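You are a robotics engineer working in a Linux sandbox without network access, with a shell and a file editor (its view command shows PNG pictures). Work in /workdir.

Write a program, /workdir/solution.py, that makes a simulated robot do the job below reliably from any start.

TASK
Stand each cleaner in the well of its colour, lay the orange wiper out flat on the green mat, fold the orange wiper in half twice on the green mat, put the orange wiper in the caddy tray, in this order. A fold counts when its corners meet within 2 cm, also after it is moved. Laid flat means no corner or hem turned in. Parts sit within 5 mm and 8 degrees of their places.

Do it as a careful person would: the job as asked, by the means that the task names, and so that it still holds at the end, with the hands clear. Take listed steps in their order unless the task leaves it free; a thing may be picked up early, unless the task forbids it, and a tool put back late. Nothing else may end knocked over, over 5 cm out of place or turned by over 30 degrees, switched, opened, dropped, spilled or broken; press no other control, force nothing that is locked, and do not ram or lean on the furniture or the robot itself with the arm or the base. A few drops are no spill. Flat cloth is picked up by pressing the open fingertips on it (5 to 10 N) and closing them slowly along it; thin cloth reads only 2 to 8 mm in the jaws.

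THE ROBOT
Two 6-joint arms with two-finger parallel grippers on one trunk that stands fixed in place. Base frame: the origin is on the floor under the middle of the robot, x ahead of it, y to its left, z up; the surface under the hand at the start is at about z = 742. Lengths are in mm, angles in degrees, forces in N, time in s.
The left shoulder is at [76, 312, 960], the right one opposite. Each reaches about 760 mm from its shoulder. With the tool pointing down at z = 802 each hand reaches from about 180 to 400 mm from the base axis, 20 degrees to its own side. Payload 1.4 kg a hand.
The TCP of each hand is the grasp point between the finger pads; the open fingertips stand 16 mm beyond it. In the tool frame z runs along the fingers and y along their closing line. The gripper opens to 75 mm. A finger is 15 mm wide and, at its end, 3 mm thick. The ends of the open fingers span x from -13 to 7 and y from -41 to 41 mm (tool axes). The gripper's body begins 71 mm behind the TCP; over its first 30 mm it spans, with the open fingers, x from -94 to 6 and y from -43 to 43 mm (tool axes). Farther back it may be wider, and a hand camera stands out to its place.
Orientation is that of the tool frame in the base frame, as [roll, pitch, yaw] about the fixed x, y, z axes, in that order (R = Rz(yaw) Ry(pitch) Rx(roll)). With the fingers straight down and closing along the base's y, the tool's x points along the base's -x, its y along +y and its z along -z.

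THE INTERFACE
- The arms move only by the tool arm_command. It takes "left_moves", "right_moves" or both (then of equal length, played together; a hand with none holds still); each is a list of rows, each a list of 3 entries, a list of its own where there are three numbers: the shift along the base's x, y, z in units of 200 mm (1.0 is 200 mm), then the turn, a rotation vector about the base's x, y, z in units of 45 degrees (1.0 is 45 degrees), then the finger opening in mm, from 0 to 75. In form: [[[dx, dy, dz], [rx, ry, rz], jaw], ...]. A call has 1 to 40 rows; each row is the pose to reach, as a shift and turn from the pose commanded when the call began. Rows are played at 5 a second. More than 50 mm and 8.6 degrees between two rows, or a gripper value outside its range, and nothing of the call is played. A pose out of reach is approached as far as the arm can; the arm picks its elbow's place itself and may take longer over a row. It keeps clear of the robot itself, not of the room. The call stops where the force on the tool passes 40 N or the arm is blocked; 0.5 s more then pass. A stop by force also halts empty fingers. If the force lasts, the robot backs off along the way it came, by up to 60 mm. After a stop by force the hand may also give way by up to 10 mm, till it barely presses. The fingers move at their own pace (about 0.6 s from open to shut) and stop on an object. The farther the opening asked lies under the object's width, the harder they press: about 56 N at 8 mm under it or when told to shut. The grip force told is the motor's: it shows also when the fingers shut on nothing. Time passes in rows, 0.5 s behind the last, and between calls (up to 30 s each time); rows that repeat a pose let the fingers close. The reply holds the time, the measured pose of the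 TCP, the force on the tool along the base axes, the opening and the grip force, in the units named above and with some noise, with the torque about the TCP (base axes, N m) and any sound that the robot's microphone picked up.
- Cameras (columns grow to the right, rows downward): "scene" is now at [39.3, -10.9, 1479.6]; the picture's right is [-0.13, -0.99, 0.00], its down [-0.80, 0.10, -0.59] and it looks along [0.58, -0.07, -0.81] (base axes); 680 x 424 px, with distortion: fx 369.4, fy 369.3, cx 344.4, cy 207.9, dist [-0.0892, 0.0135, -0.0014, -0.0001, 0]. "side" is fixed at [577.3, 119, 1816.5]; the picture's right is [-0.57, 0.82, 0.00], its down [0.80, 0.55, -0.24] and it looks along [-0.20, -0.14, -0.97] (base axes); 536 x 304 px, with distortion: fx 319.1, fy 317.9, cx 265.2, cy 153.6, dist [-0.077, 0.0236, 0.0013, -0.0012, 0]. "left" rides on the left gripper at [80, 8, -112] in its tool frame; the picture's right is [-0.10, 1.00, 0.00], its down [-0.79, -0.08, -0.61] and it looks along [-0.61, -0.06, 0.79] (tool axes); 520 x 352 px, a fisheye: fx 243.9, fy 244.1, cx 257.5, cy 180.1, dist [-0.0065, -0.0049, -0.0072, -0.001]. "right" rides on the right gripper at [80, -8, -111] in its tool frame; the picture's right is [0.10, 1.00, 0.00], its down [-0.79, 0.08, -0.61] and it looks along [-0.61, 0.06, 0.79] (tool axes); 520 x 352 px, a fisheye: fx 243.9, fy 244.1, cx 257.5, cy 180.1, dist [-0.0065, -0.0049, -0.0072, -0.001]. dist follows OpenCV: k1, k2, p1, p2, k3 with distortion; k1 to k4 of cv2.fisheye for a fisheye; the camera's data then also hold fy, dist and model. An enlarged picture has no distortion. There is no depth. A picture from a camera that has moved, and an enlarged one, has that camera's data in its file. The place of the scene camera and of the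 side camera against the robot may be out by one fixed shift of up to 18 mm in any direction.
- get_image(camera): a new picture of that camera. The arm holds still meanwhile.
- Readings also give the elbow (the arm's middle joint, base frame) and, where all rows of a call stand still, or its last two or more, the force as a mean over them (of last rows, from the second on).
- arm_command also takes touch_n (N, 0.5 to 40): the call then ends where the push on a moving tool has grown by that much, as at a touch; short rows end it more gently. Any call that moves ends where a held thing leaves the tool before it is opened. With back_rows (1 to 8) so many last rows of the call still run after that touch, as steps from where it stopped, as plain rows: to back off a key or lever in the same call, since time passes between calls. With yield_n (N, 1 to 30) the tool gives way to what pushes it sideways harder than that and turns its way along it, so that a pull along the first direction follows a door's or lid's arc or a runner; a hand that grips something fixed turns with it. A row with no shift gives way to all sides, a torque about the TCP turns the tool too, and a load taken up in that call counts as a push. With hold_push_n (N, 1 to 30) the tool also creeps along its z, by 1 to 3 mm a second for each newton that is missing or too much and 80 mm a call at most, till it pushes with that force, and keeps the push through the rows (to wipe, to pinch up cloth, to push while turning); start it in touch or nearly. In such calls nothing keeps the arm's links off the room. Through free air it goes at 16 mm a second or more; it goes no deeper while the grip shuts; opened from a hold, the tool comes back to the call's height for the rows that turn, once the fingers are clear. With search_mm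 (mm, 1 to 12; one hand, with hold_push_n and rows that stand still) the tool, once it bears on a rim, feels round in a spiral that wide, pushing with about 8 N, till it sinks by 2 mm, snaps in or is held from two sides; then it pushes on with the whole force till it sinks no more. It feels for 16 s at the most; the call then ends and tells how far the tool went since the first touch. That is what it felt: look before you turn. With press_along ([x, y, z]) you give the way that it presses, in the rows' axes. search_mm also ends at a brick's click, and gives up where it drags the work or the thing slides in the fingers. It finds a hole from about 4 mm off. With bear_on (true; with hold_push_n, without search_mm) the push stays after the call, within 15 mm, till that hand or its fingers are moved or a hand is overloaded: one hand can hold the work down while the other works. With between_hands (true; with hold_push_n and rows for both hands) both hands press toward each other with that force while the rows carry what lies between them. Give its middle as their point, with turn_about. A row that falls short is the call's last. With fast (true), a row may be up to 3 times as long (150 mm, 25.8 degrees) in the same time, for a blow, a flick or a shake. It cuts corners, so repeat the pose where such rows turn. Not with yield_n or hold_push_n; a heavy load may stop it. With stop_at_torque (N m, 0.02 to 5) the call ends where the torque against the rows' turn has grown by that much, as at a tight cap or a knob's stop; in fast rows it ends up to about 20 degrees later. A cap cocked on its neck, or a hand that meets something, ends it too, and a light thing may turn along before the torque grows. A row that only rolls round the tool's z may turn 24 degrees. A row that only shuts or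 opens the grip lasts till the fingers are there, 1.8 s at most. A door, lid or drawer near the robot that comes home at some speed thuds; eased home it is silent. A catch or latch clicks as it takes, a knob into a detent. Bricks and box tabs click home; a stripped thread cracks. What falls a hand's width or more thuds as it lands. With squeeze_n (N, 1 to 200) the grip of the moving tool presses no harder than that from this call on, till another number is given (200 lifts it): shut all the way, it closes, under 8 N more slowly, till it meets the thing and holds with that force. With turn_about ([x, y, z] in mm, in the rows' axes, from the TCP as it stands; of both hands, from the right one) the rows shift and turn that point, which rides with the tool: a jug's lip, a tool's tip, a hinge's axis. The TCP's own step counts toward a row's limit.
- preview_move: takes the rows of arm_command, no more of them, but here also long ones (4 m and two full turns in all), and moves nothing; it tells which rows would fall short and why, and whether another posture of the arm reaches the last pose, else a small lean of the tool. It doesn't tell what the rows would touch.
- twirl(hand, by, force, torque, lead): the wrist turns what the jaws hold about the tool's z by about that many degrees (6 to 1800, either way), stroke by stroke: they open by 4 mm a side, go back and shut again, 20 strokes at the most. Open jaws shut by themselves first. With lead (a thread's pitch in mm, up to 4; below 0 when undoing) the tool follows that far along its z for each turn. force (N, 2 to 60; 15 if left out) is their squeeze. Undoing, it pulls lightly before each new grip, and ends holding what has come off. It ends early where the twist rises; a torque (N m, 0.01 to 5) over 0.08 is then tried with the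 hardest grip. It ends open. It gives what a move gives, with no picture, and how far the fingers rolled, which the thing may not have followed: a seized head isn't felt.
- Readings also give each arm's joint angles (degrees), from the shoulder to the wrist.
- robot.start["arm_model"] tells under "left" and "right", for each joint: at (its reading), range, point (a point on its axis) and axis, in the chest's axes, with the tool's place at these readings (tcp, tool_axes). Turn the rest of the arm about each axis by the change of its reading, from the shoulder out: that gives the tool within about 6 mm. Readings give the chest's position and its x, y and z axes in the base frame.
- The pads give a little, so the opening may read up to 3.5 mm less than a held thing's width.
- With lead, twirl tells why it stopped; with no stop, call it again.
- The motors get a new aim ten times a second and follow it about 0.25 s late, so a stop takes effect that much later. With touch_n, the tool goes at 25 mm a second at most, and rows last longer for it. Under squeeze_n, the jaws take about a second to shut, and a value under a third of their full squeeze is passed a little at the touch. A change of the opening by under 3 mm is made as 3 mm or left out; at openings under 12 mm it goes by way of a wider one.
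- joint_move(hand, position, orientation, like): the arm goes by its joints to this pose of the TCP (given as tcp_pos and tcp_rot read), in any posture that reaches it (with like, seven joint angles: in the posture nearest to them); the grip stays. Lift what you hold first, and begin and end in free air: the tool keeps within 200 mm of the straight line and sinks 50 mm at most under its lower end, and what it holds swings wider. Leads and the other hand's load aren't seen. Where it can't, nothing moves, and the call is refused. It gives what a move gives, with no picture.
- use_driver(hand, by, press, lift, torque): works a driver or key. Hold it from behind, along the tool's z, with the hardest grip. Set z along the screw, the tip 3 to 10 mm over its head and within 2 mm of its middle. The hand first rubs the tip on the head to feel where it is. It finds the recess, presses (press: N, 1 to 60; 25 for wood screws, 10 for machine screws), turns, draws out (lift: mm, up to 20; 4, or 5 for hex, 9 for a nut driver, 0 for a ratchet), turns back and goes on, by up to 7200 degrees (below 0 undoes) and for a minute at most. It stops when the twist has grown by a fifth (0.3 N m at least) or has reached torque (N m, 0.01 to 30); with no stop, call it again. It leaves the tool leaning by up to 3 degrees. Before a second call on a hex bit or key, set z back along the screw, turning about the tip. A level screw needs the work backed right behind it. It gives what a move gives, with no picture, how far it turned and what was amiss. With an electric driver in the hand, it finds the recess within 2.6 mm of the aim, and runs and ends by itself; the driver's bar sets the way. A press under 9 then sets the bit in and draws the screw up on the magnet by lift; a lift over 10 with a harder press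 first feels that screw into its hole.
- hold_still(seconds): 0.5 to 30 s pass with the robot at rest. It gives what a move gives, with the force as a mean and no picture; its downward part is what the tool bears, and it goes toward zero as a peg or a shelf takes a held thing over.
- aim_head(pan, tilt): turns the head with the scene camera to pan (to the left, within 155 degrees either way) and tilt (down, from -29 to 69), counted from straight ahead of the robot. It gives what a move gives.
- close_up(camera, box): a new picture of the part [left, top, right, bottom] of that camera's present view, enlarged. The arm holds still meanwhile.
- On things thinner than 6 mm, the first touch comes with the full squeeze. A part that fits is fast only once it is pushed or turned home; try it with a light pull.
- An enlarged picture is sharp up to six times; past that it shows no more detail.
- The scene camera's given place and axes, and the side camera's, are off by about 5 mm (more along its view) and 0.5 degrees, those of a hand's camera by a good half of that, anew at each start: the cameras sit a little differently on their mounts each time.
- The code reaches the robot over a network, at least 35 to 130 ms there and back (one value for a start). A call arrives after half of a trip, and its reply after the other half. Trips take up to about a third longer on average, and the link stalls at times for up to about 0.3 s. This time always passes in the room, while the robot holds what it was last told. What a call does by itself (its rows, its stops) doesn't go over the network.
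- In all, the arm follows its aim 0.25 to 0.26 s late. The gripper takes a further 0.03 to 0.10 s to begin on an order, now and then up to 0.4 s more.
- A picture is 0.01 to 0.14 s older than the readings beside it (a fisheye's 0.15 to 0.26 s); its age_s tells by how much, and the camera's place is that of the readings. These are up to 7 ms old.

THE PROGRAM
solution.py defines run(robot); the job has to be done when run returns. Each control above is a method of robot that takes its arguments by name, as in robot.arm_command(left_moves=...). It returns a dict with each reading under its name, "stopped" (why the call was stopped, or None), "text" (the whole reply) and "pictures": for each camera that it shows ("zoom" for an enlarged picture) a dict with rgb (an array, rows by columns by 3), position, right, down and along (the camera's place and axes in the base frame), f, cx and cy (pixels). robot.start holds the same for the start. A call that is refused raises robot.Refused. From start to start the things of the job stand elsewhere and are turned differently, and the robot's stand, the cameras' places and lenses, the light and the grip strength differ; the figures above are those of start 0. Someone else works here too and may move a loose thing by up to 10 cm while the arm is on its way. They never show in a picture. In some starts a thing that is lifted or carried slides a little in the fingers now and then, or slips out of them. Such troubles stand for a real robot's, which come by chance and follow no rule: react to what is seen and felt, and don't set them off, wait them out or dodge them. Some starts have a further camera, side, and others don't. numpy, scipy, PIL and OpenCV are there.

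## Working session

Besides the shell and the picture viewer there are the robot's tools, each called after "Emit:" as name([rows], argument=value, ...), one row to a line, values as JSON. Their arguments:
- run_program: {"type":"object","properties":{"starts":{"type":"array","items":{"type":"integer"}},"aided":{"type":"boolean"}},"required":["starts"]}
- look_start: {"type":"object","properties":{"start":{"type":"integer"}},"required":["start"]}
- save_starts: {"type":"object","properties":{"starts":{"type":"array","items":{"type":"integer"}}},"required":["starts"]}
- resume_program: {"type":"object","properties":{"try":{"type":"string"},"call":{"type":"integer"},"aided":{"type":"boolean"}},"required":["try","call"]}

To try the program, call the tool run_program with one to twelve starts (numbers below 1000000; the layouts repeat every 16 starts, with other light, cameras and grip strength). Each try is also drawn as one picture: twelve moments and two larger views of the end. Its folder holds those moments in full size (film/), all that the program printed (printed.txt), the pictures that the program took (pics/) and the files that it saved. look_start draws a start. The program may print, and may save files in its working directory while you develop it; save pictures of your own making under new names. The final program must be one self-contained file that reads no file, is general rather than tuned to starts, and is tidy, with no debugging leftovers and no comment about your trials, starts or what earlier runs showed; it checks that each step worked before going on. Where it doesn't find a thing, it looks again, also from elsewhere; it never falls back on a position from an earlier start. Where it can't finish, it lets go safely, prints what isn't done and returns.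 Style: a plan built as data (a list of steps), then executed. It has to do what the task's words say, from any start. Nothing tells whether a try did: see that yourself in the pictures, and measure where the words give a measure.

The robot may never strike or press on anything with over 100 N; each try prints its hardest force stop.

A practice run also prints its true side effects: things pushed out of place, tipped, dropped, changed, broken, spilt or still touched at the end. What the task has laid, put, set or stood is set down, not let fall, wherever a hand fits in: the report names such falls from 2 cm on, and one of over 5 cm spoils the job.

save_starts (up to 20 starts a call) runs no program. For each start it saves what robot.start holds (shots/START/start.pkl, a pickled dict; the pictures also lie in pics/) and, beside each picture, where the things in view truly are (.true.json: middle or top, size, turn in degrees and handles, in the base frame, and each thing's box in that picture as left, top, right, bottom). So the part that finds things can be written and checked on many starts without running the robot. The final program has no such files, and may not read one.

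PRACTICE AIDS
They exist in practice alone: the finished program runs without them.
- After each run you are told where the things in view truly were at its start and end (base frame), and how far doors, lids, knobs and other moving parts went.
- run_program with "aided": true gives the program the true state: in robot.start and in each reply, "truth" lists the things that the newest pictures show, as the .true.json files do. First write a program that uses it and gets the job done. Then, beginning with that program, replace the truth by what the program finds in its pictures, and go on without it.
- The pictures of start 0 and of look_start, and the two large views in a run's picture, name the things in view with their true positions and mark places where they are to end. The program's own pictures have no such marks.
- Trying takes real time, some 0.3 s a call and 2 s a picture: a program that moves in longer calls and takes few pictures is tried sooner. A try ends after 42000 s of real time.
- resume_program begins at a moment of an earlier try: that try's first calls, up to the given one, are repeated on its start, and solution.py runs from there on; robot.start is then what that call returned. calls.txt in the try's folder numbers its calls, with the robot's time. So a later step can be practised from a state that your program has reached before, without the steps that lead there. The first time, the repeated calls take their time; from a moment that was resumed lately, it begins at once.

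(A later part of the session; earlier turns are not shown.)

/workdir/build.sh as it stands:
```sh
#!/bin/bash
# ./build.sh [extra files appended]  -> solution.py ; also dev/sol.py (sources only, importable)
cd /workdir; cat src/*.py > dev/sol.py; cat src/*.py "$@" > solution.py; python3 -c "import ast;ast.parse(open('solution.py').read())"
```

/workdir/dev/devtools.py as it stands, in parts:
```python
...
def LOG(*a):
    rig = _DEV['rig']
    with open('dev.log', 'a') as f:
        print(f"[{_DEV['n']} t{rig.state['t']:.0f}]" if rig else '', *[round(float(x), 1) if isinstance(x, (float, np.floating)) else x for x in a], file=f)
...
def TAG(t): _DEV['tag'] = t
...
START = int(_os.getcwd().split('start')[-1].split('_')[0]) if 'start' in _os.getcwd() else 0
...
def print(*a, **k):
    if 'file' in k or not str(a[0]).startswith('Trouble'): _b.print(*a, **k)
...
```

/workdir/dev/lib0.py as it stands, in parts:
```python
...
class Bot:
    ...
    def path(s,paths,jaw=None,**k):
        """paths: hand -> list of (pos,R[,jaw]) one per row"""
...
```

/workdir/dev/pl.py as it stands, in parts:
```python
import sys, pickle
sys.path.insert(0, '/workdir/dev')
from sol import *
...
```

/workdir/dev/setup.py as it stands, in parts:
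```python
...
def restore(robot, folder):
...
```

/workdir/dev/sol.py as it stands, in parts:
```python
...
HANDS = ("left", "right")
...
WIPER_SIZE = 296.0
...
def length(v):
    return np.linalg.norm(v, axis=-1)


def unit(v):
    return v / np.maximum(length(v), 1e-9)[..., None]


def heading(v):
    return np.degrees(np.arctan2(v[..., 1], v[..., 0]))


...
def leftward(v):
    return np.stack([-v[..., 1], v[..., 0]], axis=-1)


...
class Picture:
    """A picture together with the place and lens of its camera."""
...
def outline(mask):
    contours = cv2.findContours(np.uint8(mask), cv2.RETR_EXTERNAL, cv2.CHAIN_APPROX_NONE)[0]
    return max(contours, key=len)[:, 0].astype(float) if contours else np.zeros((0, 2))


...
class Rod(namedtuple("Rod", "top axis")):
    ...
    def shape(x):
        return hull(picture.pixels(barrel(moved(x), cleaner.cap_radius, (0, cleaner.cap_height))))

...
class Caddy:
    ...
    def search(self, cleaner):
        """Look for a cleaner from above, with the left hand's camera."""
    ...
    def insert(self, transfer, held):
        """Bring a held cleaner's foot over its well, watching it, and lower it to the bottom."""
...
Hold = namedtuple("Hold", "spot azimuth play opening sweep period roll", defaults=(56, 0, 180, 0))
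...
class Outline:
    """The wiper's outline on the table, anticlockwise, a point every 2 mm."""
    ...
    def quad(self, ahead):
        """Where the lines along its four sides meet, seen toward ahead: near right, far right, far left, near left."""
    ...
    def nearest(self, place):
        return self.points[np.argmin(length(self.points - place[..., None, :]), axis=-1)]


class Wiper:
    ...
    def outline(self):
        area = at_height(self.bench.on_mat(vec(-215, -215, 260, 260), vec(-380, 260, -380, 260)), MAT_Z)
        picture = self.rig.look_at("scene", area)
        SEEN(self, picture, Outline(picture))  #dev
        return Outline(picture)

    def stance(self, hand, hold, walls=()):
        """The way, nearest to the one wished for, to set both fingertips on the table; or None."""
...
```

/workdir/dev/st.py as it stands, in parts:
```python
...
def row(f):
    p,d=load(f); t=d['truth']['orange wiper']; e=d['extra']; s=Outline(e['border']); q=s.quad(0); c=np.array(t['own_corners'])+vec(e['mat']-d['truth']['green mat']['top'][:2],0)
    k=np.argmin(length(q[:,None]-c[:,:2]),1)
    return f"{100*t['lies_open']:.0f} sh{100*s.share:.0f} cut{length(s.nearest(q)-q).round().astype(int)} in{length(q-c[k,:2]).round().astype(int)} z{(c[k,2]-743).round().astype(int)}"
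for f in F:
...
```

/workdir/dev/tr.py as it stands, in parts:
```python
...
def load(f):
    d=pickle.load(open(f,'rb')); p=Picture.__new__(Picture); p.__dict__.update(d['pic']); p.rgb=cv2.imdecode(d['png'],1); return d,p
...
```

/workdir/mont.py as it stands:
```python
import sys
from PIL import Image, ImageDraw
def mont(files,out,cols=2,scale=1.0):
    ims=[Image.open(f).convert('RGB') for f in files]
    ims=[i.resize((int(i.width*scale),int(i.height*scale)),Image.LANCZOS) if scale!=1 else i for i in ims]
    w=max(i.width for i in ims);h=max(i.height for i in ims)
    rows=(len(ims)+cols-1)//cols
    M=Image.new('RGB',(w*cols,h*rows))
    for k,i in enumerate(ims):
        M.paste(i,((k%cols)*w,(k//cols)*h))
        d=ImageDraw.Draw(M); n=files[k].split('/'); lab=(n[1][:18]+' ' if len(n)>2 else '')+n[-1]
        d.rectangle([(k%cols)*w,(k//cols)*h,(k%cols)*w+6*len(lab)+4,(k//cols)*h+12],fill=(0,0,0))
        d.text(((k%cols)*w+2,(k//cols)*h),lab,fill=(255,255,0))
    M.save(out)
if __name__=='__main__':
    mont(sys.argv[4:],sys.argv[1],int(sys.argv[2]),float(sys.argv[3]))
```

View /workdir/v/m.png

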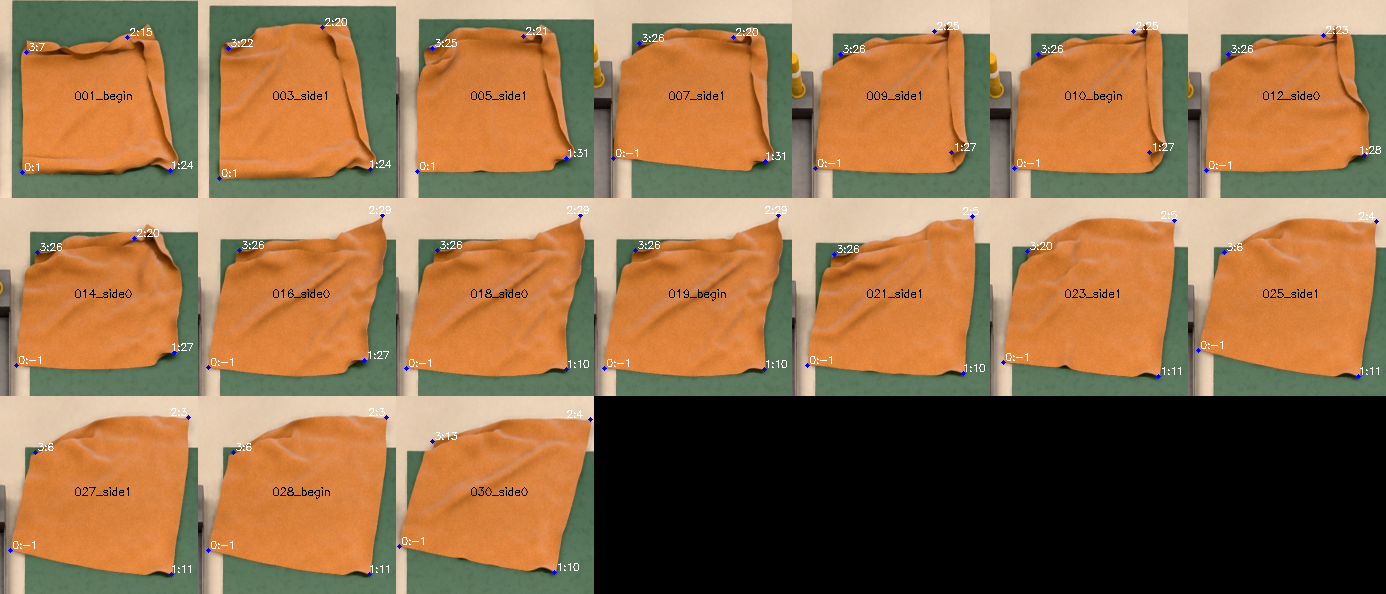

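```bash
cd /workdir && cat > dev/expS.py <<'EOF'

class X(Folder):
    def hem_strokes(self, shape, side):
        corners, found = shape.quad(0), []
        start, end = corners[side], corners[side + 1]
        inward = leftward(unit(end - start))
        for share in (0.37, 0.1, 0.63, 0.9):
            edge = shape.nearest(start + share * (end - start))
            offsets = shape.points - edge
            flap = min(WIPER_SIZE - (offsets @ inward)[abs(offsets @ leftward(inward)) < 30].max(), 36)
            hold = Hold(edge + (flap - 12) * inward, heading(inward) - 90, 12, 74, sweep=1, roll=-1.5)
            hands = HANDS if edge[1] > shape.middle[1] else HANDS[::-1]
            LOG('flap', side, share, flap)
            if flap > 12:
                found += [(hand, stance, np.zeros(3)) for hand in hands if (stance := self.stance(hand, hold))][:1]
        return found

def run2(robot):
    rig, bench, _ = restore(robot, f'/workdir/runs/107_start{START}'); w = X(bench)
    for side in (1, 0) * 2:
        TAG('begin'); shape = w.outline()
        for stroke in w.hem_strokes(shape, side):
            w.stroke(*stroke); TAG(f'side{side}'); w.outline()
EOF
./build.sh dev/devtools.py dev/setup.py dev/expS.py
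```

```text
(no output)
```

Emit:
resume_program(try="107_start217", call=399, aided=true)

```text
start 217: the program ran to its end; ended at 972 s after 115 calls; force stops 0; side effects: none; picture: runs/114_start217/film.png
truly, at the start (base frame, mm): contact cleaner can middle [624.0, 85.0, 802.0], turned 12.0 degrees; alcohol bottle middle [555.0, 56.0, 790.0], turned 8.0 degrees; swab tube middle [574.0, 169.0, 785.0], turned -34.0 degrees; grease pen middle [667.0, 160.0, 795.0], turned -120.0 degrees; orange wiper middle [423.0, -177.0, 762.0], its own corners [[484.0, -103.0, 751.0], [480.0, -197.0, 743.0], [365.0, -209.0, 743.0], [421.0, -99.0, 752.0]], 22% lying open; green mat top [410.0, -195.0, 742.0], turned 90.0 degrees; caddy tray top [344.0, 130.0, 744.0], turned 90.0 degrees; blue lead middle [344.0, 433.0, 743.0]; brown lead middle [344.0, 535.0, 743.0]; black lead middle [344.0, 331.0, 743.0]; blue plug middle [472.0, 457.0, 746.0], turned -90.0 degrees; blue plug middle [472.0, 409.0, 746.0], turned -90.0 degrees; brown plug middle [472.0, 511.0, 746.0], turned -90.0 degrees; black plug middle [472.0, 355.0, 746.0], turned -90.0 degrees; brown plug middle [472.0, 559.0, 746.0], turned -90.0 degrees; black plug middle [472.0, 307.0, 746.0], turned -90.0 degrees
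truly, at the end (base frame, mm): contact cleaner can middle [473.0, 198.0, 807.0], turned -8.0 degrees; alcohol bottle middle [474.0, 143.0, 795.0], turned -101.0 degrees; swab tube middle [474.0, 97.0, 790.0], turned -97.0 degrees; grease pen middle [474.0, 57.0, 800.0], turned -116.0 degrees; orange wiper middle [448.0, -170.0, 744.0], its own corners [[289.0, -41.0, 743.0], [321.0, -320.0, 749.0], [608.0, -286.0, 749.0], [550.0, -25.0, 769.0]], 94% lying open; green mat top [410.0, -195.0, 742.0], turned 90.0 degrees; caddy tray top [345.0, 129.0, 744.0], turned 90.0 degrees; blue lead middle [344.0, 433.0, 743.0]; brown lead middle [344.0, 535.0, 743.0]; blue plug middle [472.0, 457.0, 746.0], turned -90.0 degrees; brown plug middle [472.0, 511.0, 746.0], turned -90.0 degrees; black lead middle [344.0, 331.0, 743.0]; blue plug middle [472.0, 409.0, 746.0], turned -90.0 degrees; brown plug middle [472.0, 559.0, 746.0], turned -90.0 degrees; black plug middle [472.0, 355.0, 746.0], turned -90.0 degrees; blue work t-shirt middle [424.0, -716.0, 786.0], its own corners (two of the hem, then the upper outer ends) [[522.0, -759.0, 742.0], [490.0, -740.0, 741.0], [520.0, -676.0, 770.0], [520.0, -691.0, 744.0]], the middle of its top edge [365.0, -695.0, 819.0], 12% lying open
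```

Emit:
resume_program(try="107_start215", call=457, aided=true)

```text
start 215: the program ran to its end; ended at 1098 s after 101 calls; force stops 0; side effects: none; picture: runs/115_start215/film.png
truly, at the start (base frame, mm): contact cleaner can middle [645.0, 67.0, 802.0], turned -102.0 degrees; alcohol bottle middle [666.0, 193.0, 790.0], turned 33.0 degrees; swab tube middle [633.0, 260.0, 785.0], turned -95.0 degrees; grease pen middle [547.0, 226.0, 795.0], turned -104.0 degrees; orange wiper middle [417.0, -176.0, 760.0], its own corners [[520.0, -158.0, 743.0], [464.0, -223.0, 743.0], [378.0, -210.0, 743.0], [403.0, -65.0, 752.0]], 25% lying open; green mat top [410.0, -145.0, 742.0], turned 90.0 degrees; caddy tray top [344.0, 180.0, 744.0], turned 90.0 degrees; blue lead middle [344.0, 483.0, 743.0]; black lead middle [344.0, 381.0, 743.0]; brown lead middle [344.0, 585.0, 743.0]; blue plug middle [472.0, 459.0, 746.0], turned -90.0 degrees; blue plug middle [472.0, 507.0, 746.0], turned -90.0 degrees; black plug middle [472.0, 405.0, 746.0], turned -90.0 degrees; brown plug middle [472.0, 561.0, 746.0], turned -90.0 degrees; black plug middle [472.0, 357.0, 746.0], turned -90.0 degrees; brown plug middle [472.0, 609.0, 746.0], turned -90.0 degrees
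truly, at the end (base frame, mm): contact cleaner can middle [474.0, 247.0, 807.0], turned -141.0 degrees; alcohol bottle middle [474.0, 193.0, 795.0], turned -37.0 degrees; swab tube middle [473.0, 146.0, 790.0], turned -155.0 degrees; grease pen middle [474.0, 107.0, 800.0], turned -114.0 degrees; orange wiper middle [460.0, -115.0, 746.0], its own corners [[581.0, -243.0, 747.0], [556.0, 26.0, 743.0], [301.0, 13.0, 743.0], [356.0, -273.0, 743.0]], 83% lying open; green mat top [410.0, -145.0, 742.0], turned 90.0 degrees; caddy tray top [344.0, 180.0, 744.0], turned 90.0 degrees; blue lead middle [344.0, 483.0, 743.0]; brown lead middle [344.0, 585.0, 743.0]; black lead middle [344.0, 381.0, 743.0]; blue plug middle [472.0, 507.0, 746.0], turned -90.0 degrees; blue plug middle [472.0, 459.0, 746.0], turned -90.0 degrees; blue work t-shirt middle [424.0, -666.0, 786.0], its own corners (two of the hem, then the upper outer ends) [[522.0, -709.0, 742.0], [490.0, -690.0, 741.0], [520.0, -626.0, 770.0], [520.0, -641.0, 744.0]], the middle of its top edge [365.0, -645.0, 819.0], 12% lying open; brown plug middle [472.0, 561.0, 746.0], turned -90.0 degrees; black plug middle [472.0, 405.0, 746.0], turned -90.0 degrees; brown plug middle [472.0, 609.0, 746.0], turned -90.0 degrees
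```

```bash
cd /workdir && ls runs | tail -3; grep -hE "flap|TROUBLE|CRASH" runs/11[45]_start*/dev.log | cut -d' ' -f3- | cut -c1-100 | tr '\n' ';'; python dev/top.py 7 0.55 $(ls runs/11[45]_start*/my/{001_begin,*_side?}.pkl | sort)
```

```text
113_start217
114_start217
115_start215
flap 1 0.4 36;flap 1 0.1 33.5;flap 1 0.6 36;flap 1 0.9 36;flap 0 0.4 27.0;flap 0 0.1 14.5;flap 0 0.6 28.9;flap 0 0.9 36;flap 1 0.4 28.9;flap 1 0.1 14.2;flap 1 0.6 18.5;flap 1 0.9 31.5;flap 0 0.4 -0.4;flap 0 0.1 0.4;flap 0 0.6 2.4;flap 0 0.9 9.2;flap 1 0.4 34.4;flap 1 0.1 29.7;flap 1 0.6 30.1;flap 1 0.9 24.6;flap 0 0.4 11.2;flap 0 0.1 12.8;flap 0 0.6 11.1;flap 0 0.9 7.0;flap 1 0.4 32.8;flap 1 0.1 34.5;flap 1 0.6 27.6;flap 1 0.9 20.4;flap 0 0.4 4.7;flap 0 0.1 2.6;flap 0 0.6 10.2;flap 0 0.9 13.0;
```

View /workdir/v/m.png

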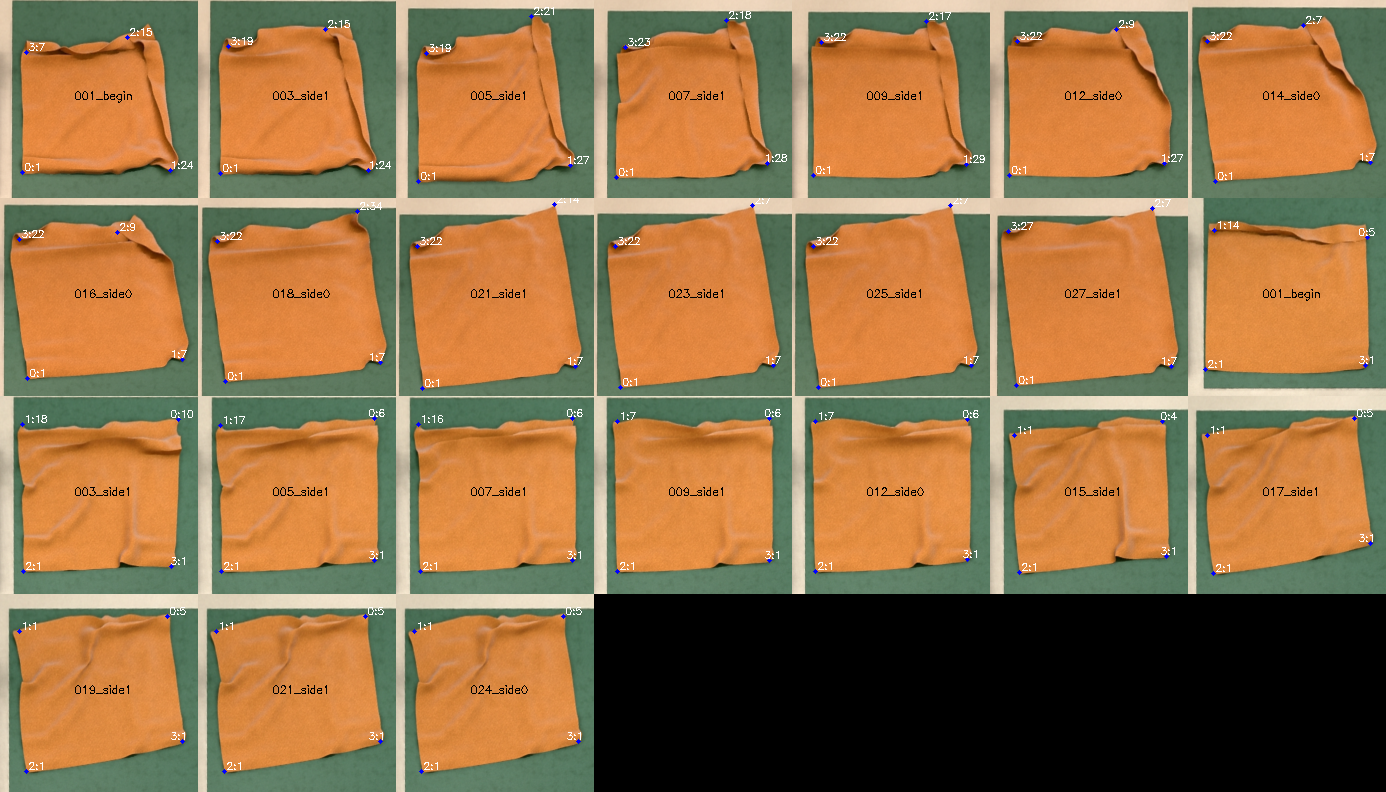

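```bash
cd /workdir && cat > dev/pl2.py <<'EOF'
import sys, pickle, glob
sys.path.insert(0, '/workdir/dev')
from sol import *
for r in sys.argv[1:]:
  for run in sorted(glob.glob(f'/workdir/runs/{r}_start*')):
    out = []
    for f in sorted(glob.glob(run + '/my/*_lay.pkl')):
        d = pickle.load(open(f, 'rb')); p = Picture.__new__(Picture); p.__dict__.update(d['pic']); p.rgb = cv2.imdecode(d['png'], 1)
        s = Outline(p)
        if s.share < 0.62: out.append('.'); continue
        c = s.quad(0); ws = []
        for k in (0, 1):
            a, b = c[k], c[(k + 1) % 4]; row = []
            for t in (0.37, 0.63):
                i = np.argmin(length(s.points - a - t * (b - a))); inward = leftward(unit(b - a)); rel = s.points - s[i]
                row.append(296 - (rel @ inward)[abs(rel @ leftward(inward)) < 30].max())
            ws.append(np.mean(row))
        out.append(f"{100*s.share:.0f}" + (f"S{ws[0]:.0f}" if ws[0] > 15 else '') + (f"f" if ws[1] > 15 else ''))
    print(run.split('/')[-1].replace('_start', '/'), ' '.join(out))
EOF
python dev/pl2.py 098 099 100 101 102 107
```

```text
098/160 . . . 77f 95 95 97
098/161 64S50f . 81f 98
098/162 . . . . 64S82 . 63S44f 90 98 98
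098/163 . . . 85f 98
098/164 . 98 . 83f 97 99
098/165 . 84S16 97
098/166 70f 99
098/167 . 62S21f 97
098/168 . 80f 98 90f 97 91f 99
098/169 82f 98 98
098/170 90f 99
098/171 86f 95 93 98 98 98
099/172 . 68S17f 97
099/173 78f 99 99
099/174 97 99 85f 96
099/175 . 71S47f 98
099/176 75f 95 99 97 . . . . 76S18f
099/177 73f 97 96 99
099/178 68S36 99 96 98 . 64S72f 68S79f 74S31f 95 97
099/179 66f 90S18 91 96
099/180 . . 81f 93 95 98 75f 98
099/181 . 84f 98
099/182 . . . 98 97
099/183 71S24 97 87f 97 88f 97 . .
100/184 . 88S17 82S32 97 82S18 96 97 99 86f 96 94
100/185 . 77f 97 94 98
100/186 . 89S17 90S16 98 98 96 91f 98 95 100 .
100/187 . 80f 97 98
100/188 . . . . 77S22f 96 98
100/189 63S42f 88f 98 89 97
100/190 . 65S87 69S82 . 78S18f 98 98 84f 98 98 100 98
100/191 85f 98
100/192 . . 75S63 70S54f 84f 99 95 99 85f 99 . . 65S53f
100/193 63f 98 96 99
100/194 
100/195 65S59f 86S40 87S32 85S43 84S41 80S50 . . 96 96 93 95
101/0 
101/1 
101/11 
101/13 
101/2 
101/3 
101/6 
101/8 
102/196 . 79f 96 95 89f 96 98 97 100 97
102/197 . . 70S74 97 . . . . 70S32f 89 79f 81f 95 95 98 87f 97
102/198 . . 70S30f 98
102/199 . . 89S24 89f 87f 89f 88f 89f 94 97 90f 90f 89f 88f 95 89f 86f 89f 90f 90f 98 89f 88f 98 88f 87f 90f 88f 90f
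102/200 85S29 99 . . 84f 96 97 97 . . . . . . . . . . 62S77f 74S48f 95
102/201 
102/202 . . 68S34f 64S64f 75S19f 81S44 92 90 90 95
102/203 76S34f 100
102/204 . . 91 94 97 97
102/205 62f 99
102/206 . 80f 96
102/207 72S16f 98 99 98 99
107/208 . 85f 98
107/209 75S27f 98
107/210 86f 97 99 100
107/211 . . 90 97
107/212 83f 96 99 100
107/213 62f 97 98
107/214 . . 73S63 92 95 96 95 97 98
107/215 80S34f . 71f 85f 91 89f 86f 88f 97 89f 97 88f 87f 86f 92 88f 91f
107/216 
107/217 . . 75S64 74S56 70S39f 74S39f 68S33f 71S31f 69S40f 72S36f 70S32f 82f 80S24f 74f 77S27f 71S39f 79S28f 87S30 83S25f 86S20 95 98 93 95
107/218 67S56f 99
107/219 . . . . 74S38f 80S52 98
```

```bash
cd /workdir && ls runs/107_start219/my/*.jpg | tail -14 | xargs -n1 basename | tr '\n' ' '; grep -E "== |sides|half\?|short|overhang" runs/107_start219/dev.log | tail -14 | cut -c1-170; python mont.py v/m.png 3 0.62 $(ls runs/107_start219/my/*_lay.jpg | tail -1) runs/107_start219/my/*_{half,half_zoom0,half_zoom3,swung,quarter_zoom3}.jpg
```

```text
059_over.jpg 060_half.jpg 061_half_zoom0.jpg 062_half_zoom3.jpg 063_look.jpg 064_swung.jpg 065_laid.jpg 066_quarter.jpg 067_quarter_zoom3.jpg 068_survey.jpg 069_look.jpg 070_taken.jpg 071_tow.jpg 072_tray.jpg [439 t904] sides [294.2 289.2 296.9 291.9] cuts [2.8 2.1 4.  5.9] flaw 6.0
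[440 t904] == look 0.976 C [[526, 72, 754], [238, 49, 752], [257, -241, 752], [538, -220, 757]] d [288, 290, 281, 292, 412, 402] top 757.0 open 0.97
[440 t904] sides [294.2 289.1 296.6 291.9] cuts [2.6 2.2 3.7 5.6] flaw 5.7
[441 t904] == look 0.976 C [[526, 72, 754], [238, 49, 752], [257, -241, 752], [538, -220, 757]] d [288, 290, 281, 292, 412, 402] top 757.0 open 0.97
[451 t925] overhang left [-135.8  132.7] -3.0
[452 t925] overhang right [-131.   131.2] 0.2
[459 t941] == half 0.486 C [[255, 77, 743], [258, 72, 750], [257, -222, 753], [261, -219, 743]] d [9, 294, 11, 296, 299, 291] top 770.0 open 0.49
[461 t941] half? [147.6 286.9 144.6 300.4] [5.6 9.4 0.4 9.2]
[462 t941] == look 0.486 C [[255, 77, 743], [258, 72, 750], [257, -222, 753], [261, -219, 743]] d [9, 294, 11, 296, 299, 291] top 770.0 open 0.49
[465 t950] == swung 0.239 C [[255, 77, 743], [260, 76, 749], [240, 34, 743], [238, 44, 766]] d [7, 46, 25, 43, 45, 42] top 776.0 open 0.26
[465 t950] short 3.0 long -31.4
[474 t961] == quarter 0.247 C [[255, 77, 743], [260, 80, 747], [246, 65, 743], [245, 82, 765]] d [7, 20, 27, 24, 15, 23] top 765.0 open 0.27
[477 t961] == look 0.248 C [[255, 77, 743], [260, 80, 747], [246, 65, 743], [245, 82, 765]] d [7, 20, 27, 24, 15, 23] top 765.0 open 0.27
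[503 t1009] == tray 0.0 C [[387, 228, 745], [383, 226, 747], [391, 230, 745], [391, 234, 765]] d [4, 9, 20, 21, 4, 21] top 765.0 open 0.26
```

View /workdir/v/m.png

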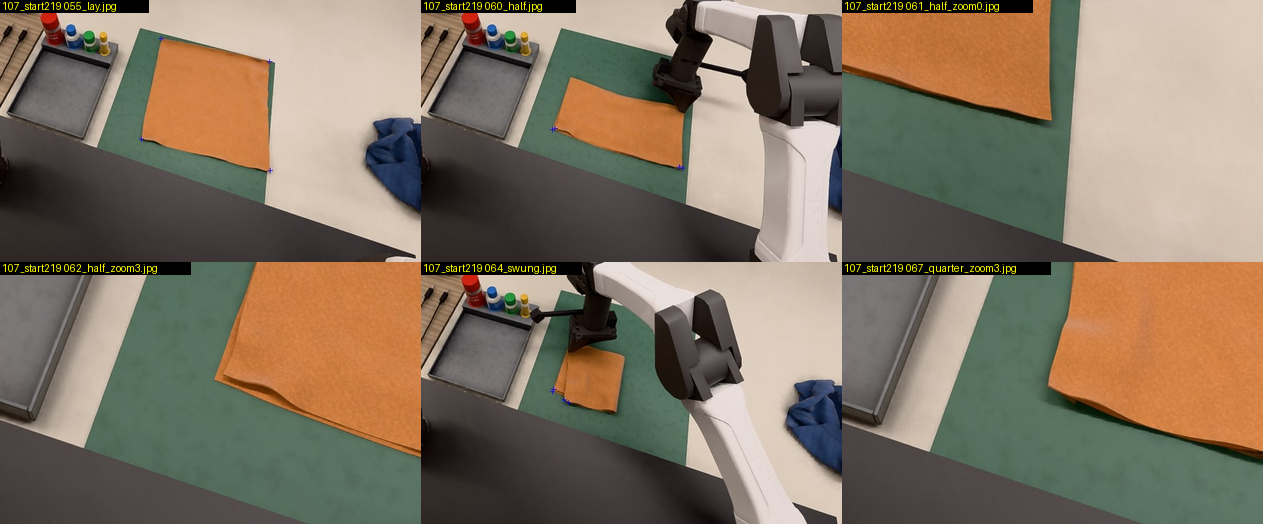

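```bash
cd /workdir/dev && cat > fl.py <<'EOF'
import sys, re, glob, numpy as np, ast
rows=[]
for r in sys.argv[1:]:
    for f in sorted(glob.glob(f'../runs/{r}_start*/dev.log')):
        name = f.split('/')[2].replace('_start', '/'); flat=None; last=None
        for l in open(f):
            m = re.search(r'== (\w+) ([\d.]+) C (\[\[.*?\]\])', l)
            if m: last=(m.group(1),float(m.group(2)),np.array(ast.literal_eval(m.group(3))))
            m2 = re.search(r'sides \[(.*?)\] cuts \[(.*?)\]', l)
            if m2: flat=(last[1],last[2],np.array(m2.group(2).split(),float))
            if m and last[0]=='half' and flat:
                sh,c,cuts=flat; mid=c.mean(0); idx=[np.argmax((c-mid)[:,:2]@d) for d in ((-1,-1),(1,-1),(1,1),(-1,1))]
                h=last[2][idx]; rows.append([name,sh,cuts,c[idx,2]-742,h[2]-h[3],h[1]-h[0],None,idx]); flat=None
            if m and last[0]=='quarter' and rows and rows[-1][6] is None and rows[-1][0]==name:
                q=last[2][rows[-1][7]]; rows[-1][6]=(max(np.linalg.norm((a-b)[:2]) for a in q for b in q), q[[3,0,1]]-q[2])
f=lambda v: ','.join(f'{x:.0f}' for x in v)
for n,sh,cuts,z,L,R,q,_ in sorted(rows,key=lambda r:r[2][2]):
    print(n,f'{100*sh:.0f} cut',f(cuts).ljust(11),'z',f(z).ljust(11),'L',f(L[:2]).ljust(7),'R',f(R[:2]).ljust(7),q and f'Qxy {q[0]:.0f} '+' '.join(map(f,q[1])))
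EOF
python fl.py 098 099 100 102 107
```

```text
107/215 97 cut 6,2,0,6     z 1,12,13,1   L -2,11   R 0,3     Qxy 12 5,-6,1 -5,0,21 -1,-6,28
099/174 96 cut 6,4,0,9     z 1,3,9,9     L 0,10    R 1,5     Qxy 13 2,1,5 -7,10,8 -6,-1,8
100/193 99 cut 1,4,1,8     z 3,14,13,8   L 2,-1    R 0,-1    Qxy 5 0,2,4 -4,0,6 -1,4,10
099/175 98 cut 4,3,1,3     z 1,5,14,1    L -1,5    R -4,6    Qxy 11 0,-5,1 -5,2,4 -7,-8,9
102/198 98 cut 4,4,1,5     z 1,4,3,1     L 2,7     R 1,6     Qxy 11 -2,-6,1 0,2,10 -1,-9,8
102/206 97 cut 4,3,1,8     z 6,7,10,11   L 1,7     R -2,3    Qxy 8 1,-1,8 -2,6,10 -3,-1,19
099/183 97 cut 4,0,1,9     z 1,7,9,1     L 0,-4    R 34,-12  Qxy 34 3,5,0 -8,22,9 23,25,10
107/212 100 cut 6,7,1,7     z 1,1,8,1     L 9,9     R 11,10   Qxy 17 -2,-1,1 -10,1,9 -2,-14,9
107/218 99 cut 6,2,1,5     z 1,3,13,1    L 1,0     R -2,-5   Qxy 13 0,0,2 -1,-8,4 -1,5,2
099/181 98 cut 4,2,1,7     z 1,1,12,8    L 2,2     R 0,-1    Qxy 6 -1,1,3 -3,4,6 -2,6,8
107/214 98 cut 4,3,1,6     z 1,3,11,1    L 2,-1    R -3,-2   Qxy 9 -1,1,2 -8,-4,11 -6,3,16
098/170 99 cut 8,4,1,3     z 9,1,10,2    L 5,3     R -2,0    Qxy 9 -4,-1,1 -5,7,4 -6,1,5
107/211 97 cut 3,3,1,1     z 2,3,9,1     L 6,6     R 3,5     Qxy 10 -2,-2,0 -6,3,5 -5,-7,13
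098/163 98 cut 3,1,1,3     z 1,10,11,1   L 7,6     R 1,5     Qxy 12 -3,-2,1 -2,10,6 0,-2,15
098/168 99 cut 8,5,2,10    z 4,17,14,15  L -1,6    R -1,0    Qxy 15 1,-1,5 2,11,4 10,-2,23
100/191 97 cut 4,4,2,7     z 1,2,15,8    L 4,15    R 2,-2    Qxy 9 0,-4,4 3,5,4 1,-1,6
107/209 98 cut 5,4,2,7     z 1,10,12,1   L -2,-2   R 2,-6    Qxy 5 2,4,1 1,3,4 -1,5,8
099/176 97 cut 8,3,2,4     z 11,7,20,0   L 2,-2    R -4,-10  Qxy 16 -1,4,1 -11,-9,0 -13,3,14
102/203 100 cut 7,2,2,5     z 14,3,11,1   L 0,7     R -4,-4   Qxy 12 2,0,2 7,10,2 3,8,7
098/166 99 cut 6,2,2,2     z 1,24,13,1   L 3,-2    R -2,-2   Qxy 13 -1,4,2 -2,11,3 7,2,25
102/202 95 cut 6,4,2,10    z 3,3,1,11    L 4,12    R -1,4    Qxy 9 1,0,3 -3,2,5 -6,-6,5
098/171 98 cut 5,5,2,8     z 1,2,13,11   L -1,13   R 0,1     Qxy 13 0,-1,2 -1,12,6 -1,8,7
100/184 97 cut 3,6,2,2     z 3,1,1,1     L 2,-3    R 2,-1    Qxy 16 1,5,0 1,-11,6 1,-9,6
100/190 98 cut 3,4,3,9     z 1,5,6,14    L -1,12   R 0,8     None
102/204 97 cut 4,5,3,5     z 1,14,1,1    L 1,2     R 2,6     Qxy 17 -1,-1,1 -3,6,3 -2,-11,14
098/165 96 cut 2,6,3,4     z 13,2,6,1    L 0,6     R -1,5    Qxy 13 2,-3,2 -4,8,3 -6,-1,10
102/200 98 cut 5,6,3,4     z 1,8,13,1    L 2,-1    R 2,-4    Qxy 9 0,3,1 -3,-6,10 -2,-2,14
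099/178 96 cut 11,4,4,5    z 18,1,16,1   L -33,-13 R -5,-32  Qxy 50 33,20,0 13,-26,6 2,14,0
107/219 98 cut 3,2,4,6     z 10,15,12,10 L -3,5    R 4,3     Qxy 21 5,3,4 -9,-12,0 -10,5,22
102/197 97 cut 4,4,4,12    z 2,4,19,13   L -1,15   R 0,6     Qxy 11 2,-3,4 -2,7,5 0,0,17
102/207 99 cut 3,2,4,4     z 1,4,12,1    L -1,-5   R 0,-2    Qxy 10 1,5,1 2,9,4 1,10,8
098/160 98 cut 2,0,4,3     z 1,5,16,1    L -8,-9   R -1,-10  Qxy 19 12,12,0 -4,1,2 -5,11,6
099/178 98 cut 4,4,4,11    z 1,1,13,11   L 3,5     R 2,-1    Qxy 21 -3,-1,1 -16,4,5 -21,-2,6
100/185 98 cut 6,1,4,5     z 1,4,15,6    L 3,-1    R 3,-8    Qxy 23 10,13,11 -5,-5,8 -6,3,13
098/167 97 cut 2,3,4,4     z 1,1,5,1     L -4,-9   R 49,8    None
099/179 96 cut 6,4,4,5     z 1,2,16,3    L 9,-3    R 2,-9    Qxy 12 -5,4,1 -10,-2,9 -11,5,12
107/210 99 cut 5,6,4,9     z 1,1,11,1    L 5,2     R 3,1     Qxy 15 -4,1,1 -10,11,9 -11,2,9
100/188 98 cut 6,7,4,4     z 4,1,16,1    L 1,1     R -2,-4   Qxy 7 2,2,4 5,-1,6 2,5,6
098/161 97 cut 2,5,4,4     z 2,2,13,1    L -1,1    R 1,2     Qxy 11 1,1,1 3,11,5 4,5,10
102/196 97 cut 4,10,4,4    z 9,1,17,2    L 4,2     R -1,5    Qxy 13 -3,-1,1 -2,7,2 -2,-6,4
100/189 97 cut 8,4,5,7     z 12,1,16,1   L 9,-2    R -3,-7   Qxy 14 -8,3,2 -11,2,2 -12,7,10
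100/192 100 cut 4,6,5,4     z 1,15,17,4   L 35,0    R 28,-2   None
099/182 97 cut 7,2,5,4     z 10,1,15,1   L 1,-4    R -4,-6   Qxy 9 -1,5,1 -1,4,3 -5,8,8
102/197 96 cut 2,1,5,4     z 3,3,15,2    L -1,-2   R 3,-4    Qxy 9 4,3,2 2,3,4 4,8,8
102/205 99 cut 4,4,5,6     z 1,1,17,5    L 1,-6    R 2,-6    Qxy 11 0,6,3 -3,6,5 -4,10,6
099/180 98 cut 3,4,5,3     z 1,15,18,1   L 9,-2    R 4,-3    Qxy 12 -7,3,1 -9,5,3 -10,7,9
107/213 98 cut 5,4,6,3     z 1,3,14,1    L 3,-5    R -2,3    Qxy 12 -1,4,0 1,12,12 1,9,14
099/173 99 cut 5,1,6,4     z 1,12,18,1   L 4,-2    R 2,-6    Qxy 13 -5,3,1 -8,7,2 -9,10,6
099/174 97 cut 10,3,6,9    z -1,1,9,5    L 13,22   R -3,13   None
100/187 98 cut 6,3,6,4     z 5,8,12,1    L 2,-3    R -4,-4   Qxy 9 -1,5,1 -1,-4,7 -8,0,16
099/172 97 cut 8,3,6,3     z 9,8,1,1     L 2,8     R 0,7     Qxy 16 -1,-7,0 -12,2,0 -13,-10,12
098/169 98 cut 4,2,6,4     z 2,7,23,1    L 2,0     R 0,1     Qxy 4 -2,1,1 -2,0,7 0,4,13
107/208 98 cut 4,5,6,3     z 1,3,13,1    L 3,7     R 1,6     Qxy 10 -1,-4,1 -1,6,5 -2,-2,9
102/200 97 cut 10,1,6,6    z 14,1,1,3    L 5,-6    R -12,-8  Qxy 26 -1,7,3 1,-19,1 -2,-9,5
098/164 97 cut 7,2,7,8     z 5,8,9,12    L 12,7    R 2,5     Qxy 13 -5,3,5 -5,12,9 -4,0,18
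098/164 98 cut 2,5,7,6     z 1,1,1,1     L 4,-1    R 2,-2    Qxy 9 -4,1,1 -4,5,5 -2,9,4
100/186 99 cut 4,3,7,4     z 1,1,16,1    L 8,9     R -18,-3  None
099/177 98 cut 6,4,8,6     z 1,15,20,1   L 10,1    R -1,-7   Qxy 16 -7,1,1 -11,6,9 -12,10,12
100/192 99 cut 5,8,8,5     z 1,2,1,7     L 4,-2    R 0,-6    None
107/217 98 cut 8,5,11,5    z 5,6,26,0    L 19,-11  R 1,-5    Qxy 33 -8,18,7 -19,-6,2 -26,21,17
```

```bash
cd /workdir && ls runs/10[3-6]_start*/my/*.jpg | sed 's/\/my\/[0-9]*_/ /' | sort | uniq -c | tr '\n' ' ' | cut -c1-900; echo; python mont.py v/m.png 4 0.62 $(ls runs/107_start215/my/*_clow.jpg | sed -n '7,10p') $(ls runs/107_start21[03]/my/*_clow.jpg | sed -n '2,3p;6,7p')
```

```text
      2 runs/103_start199 clow.jpg       2 runs/103_start199 cnear.jpg       2 runs/103_start199 lay.jpg       2 runs/103_start199 lon.jpg       1 runs/103_start199 look.jpg       2 runs/103_start199 lopen.jpg       2 runs/103_start199 lshut.jpg       2 runs/103_start199 ron.jpg       2 runs/103_start199 ropen.jpg       2 runs/103_start199 rshut.jpg       5 runs/104_start199 clow.jpg       5 runs/104_start199 cnear.jpg       4 runs/104_start199 lay.jpg       5 runs/104_start199 lon.jpg       1 runs/104_start199 look.jpg       5 runs/104_start199 lopen.jpg       6 runs/105_start199 clow.jpg       6 runs/105_start199 cnear.jpg       6 runs/105_start199 lay.jpg       6 runs/105_start199 lon.jpg       1 runs/105_start199 look.jpg       6 runs/105_start199 lopen.jpg       6 runs/105_start199 ron.jpg       6 runs/105_start199 ropen.jpg      10 runs/106_start199 clow.jpg      10 runs/106_start1
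```

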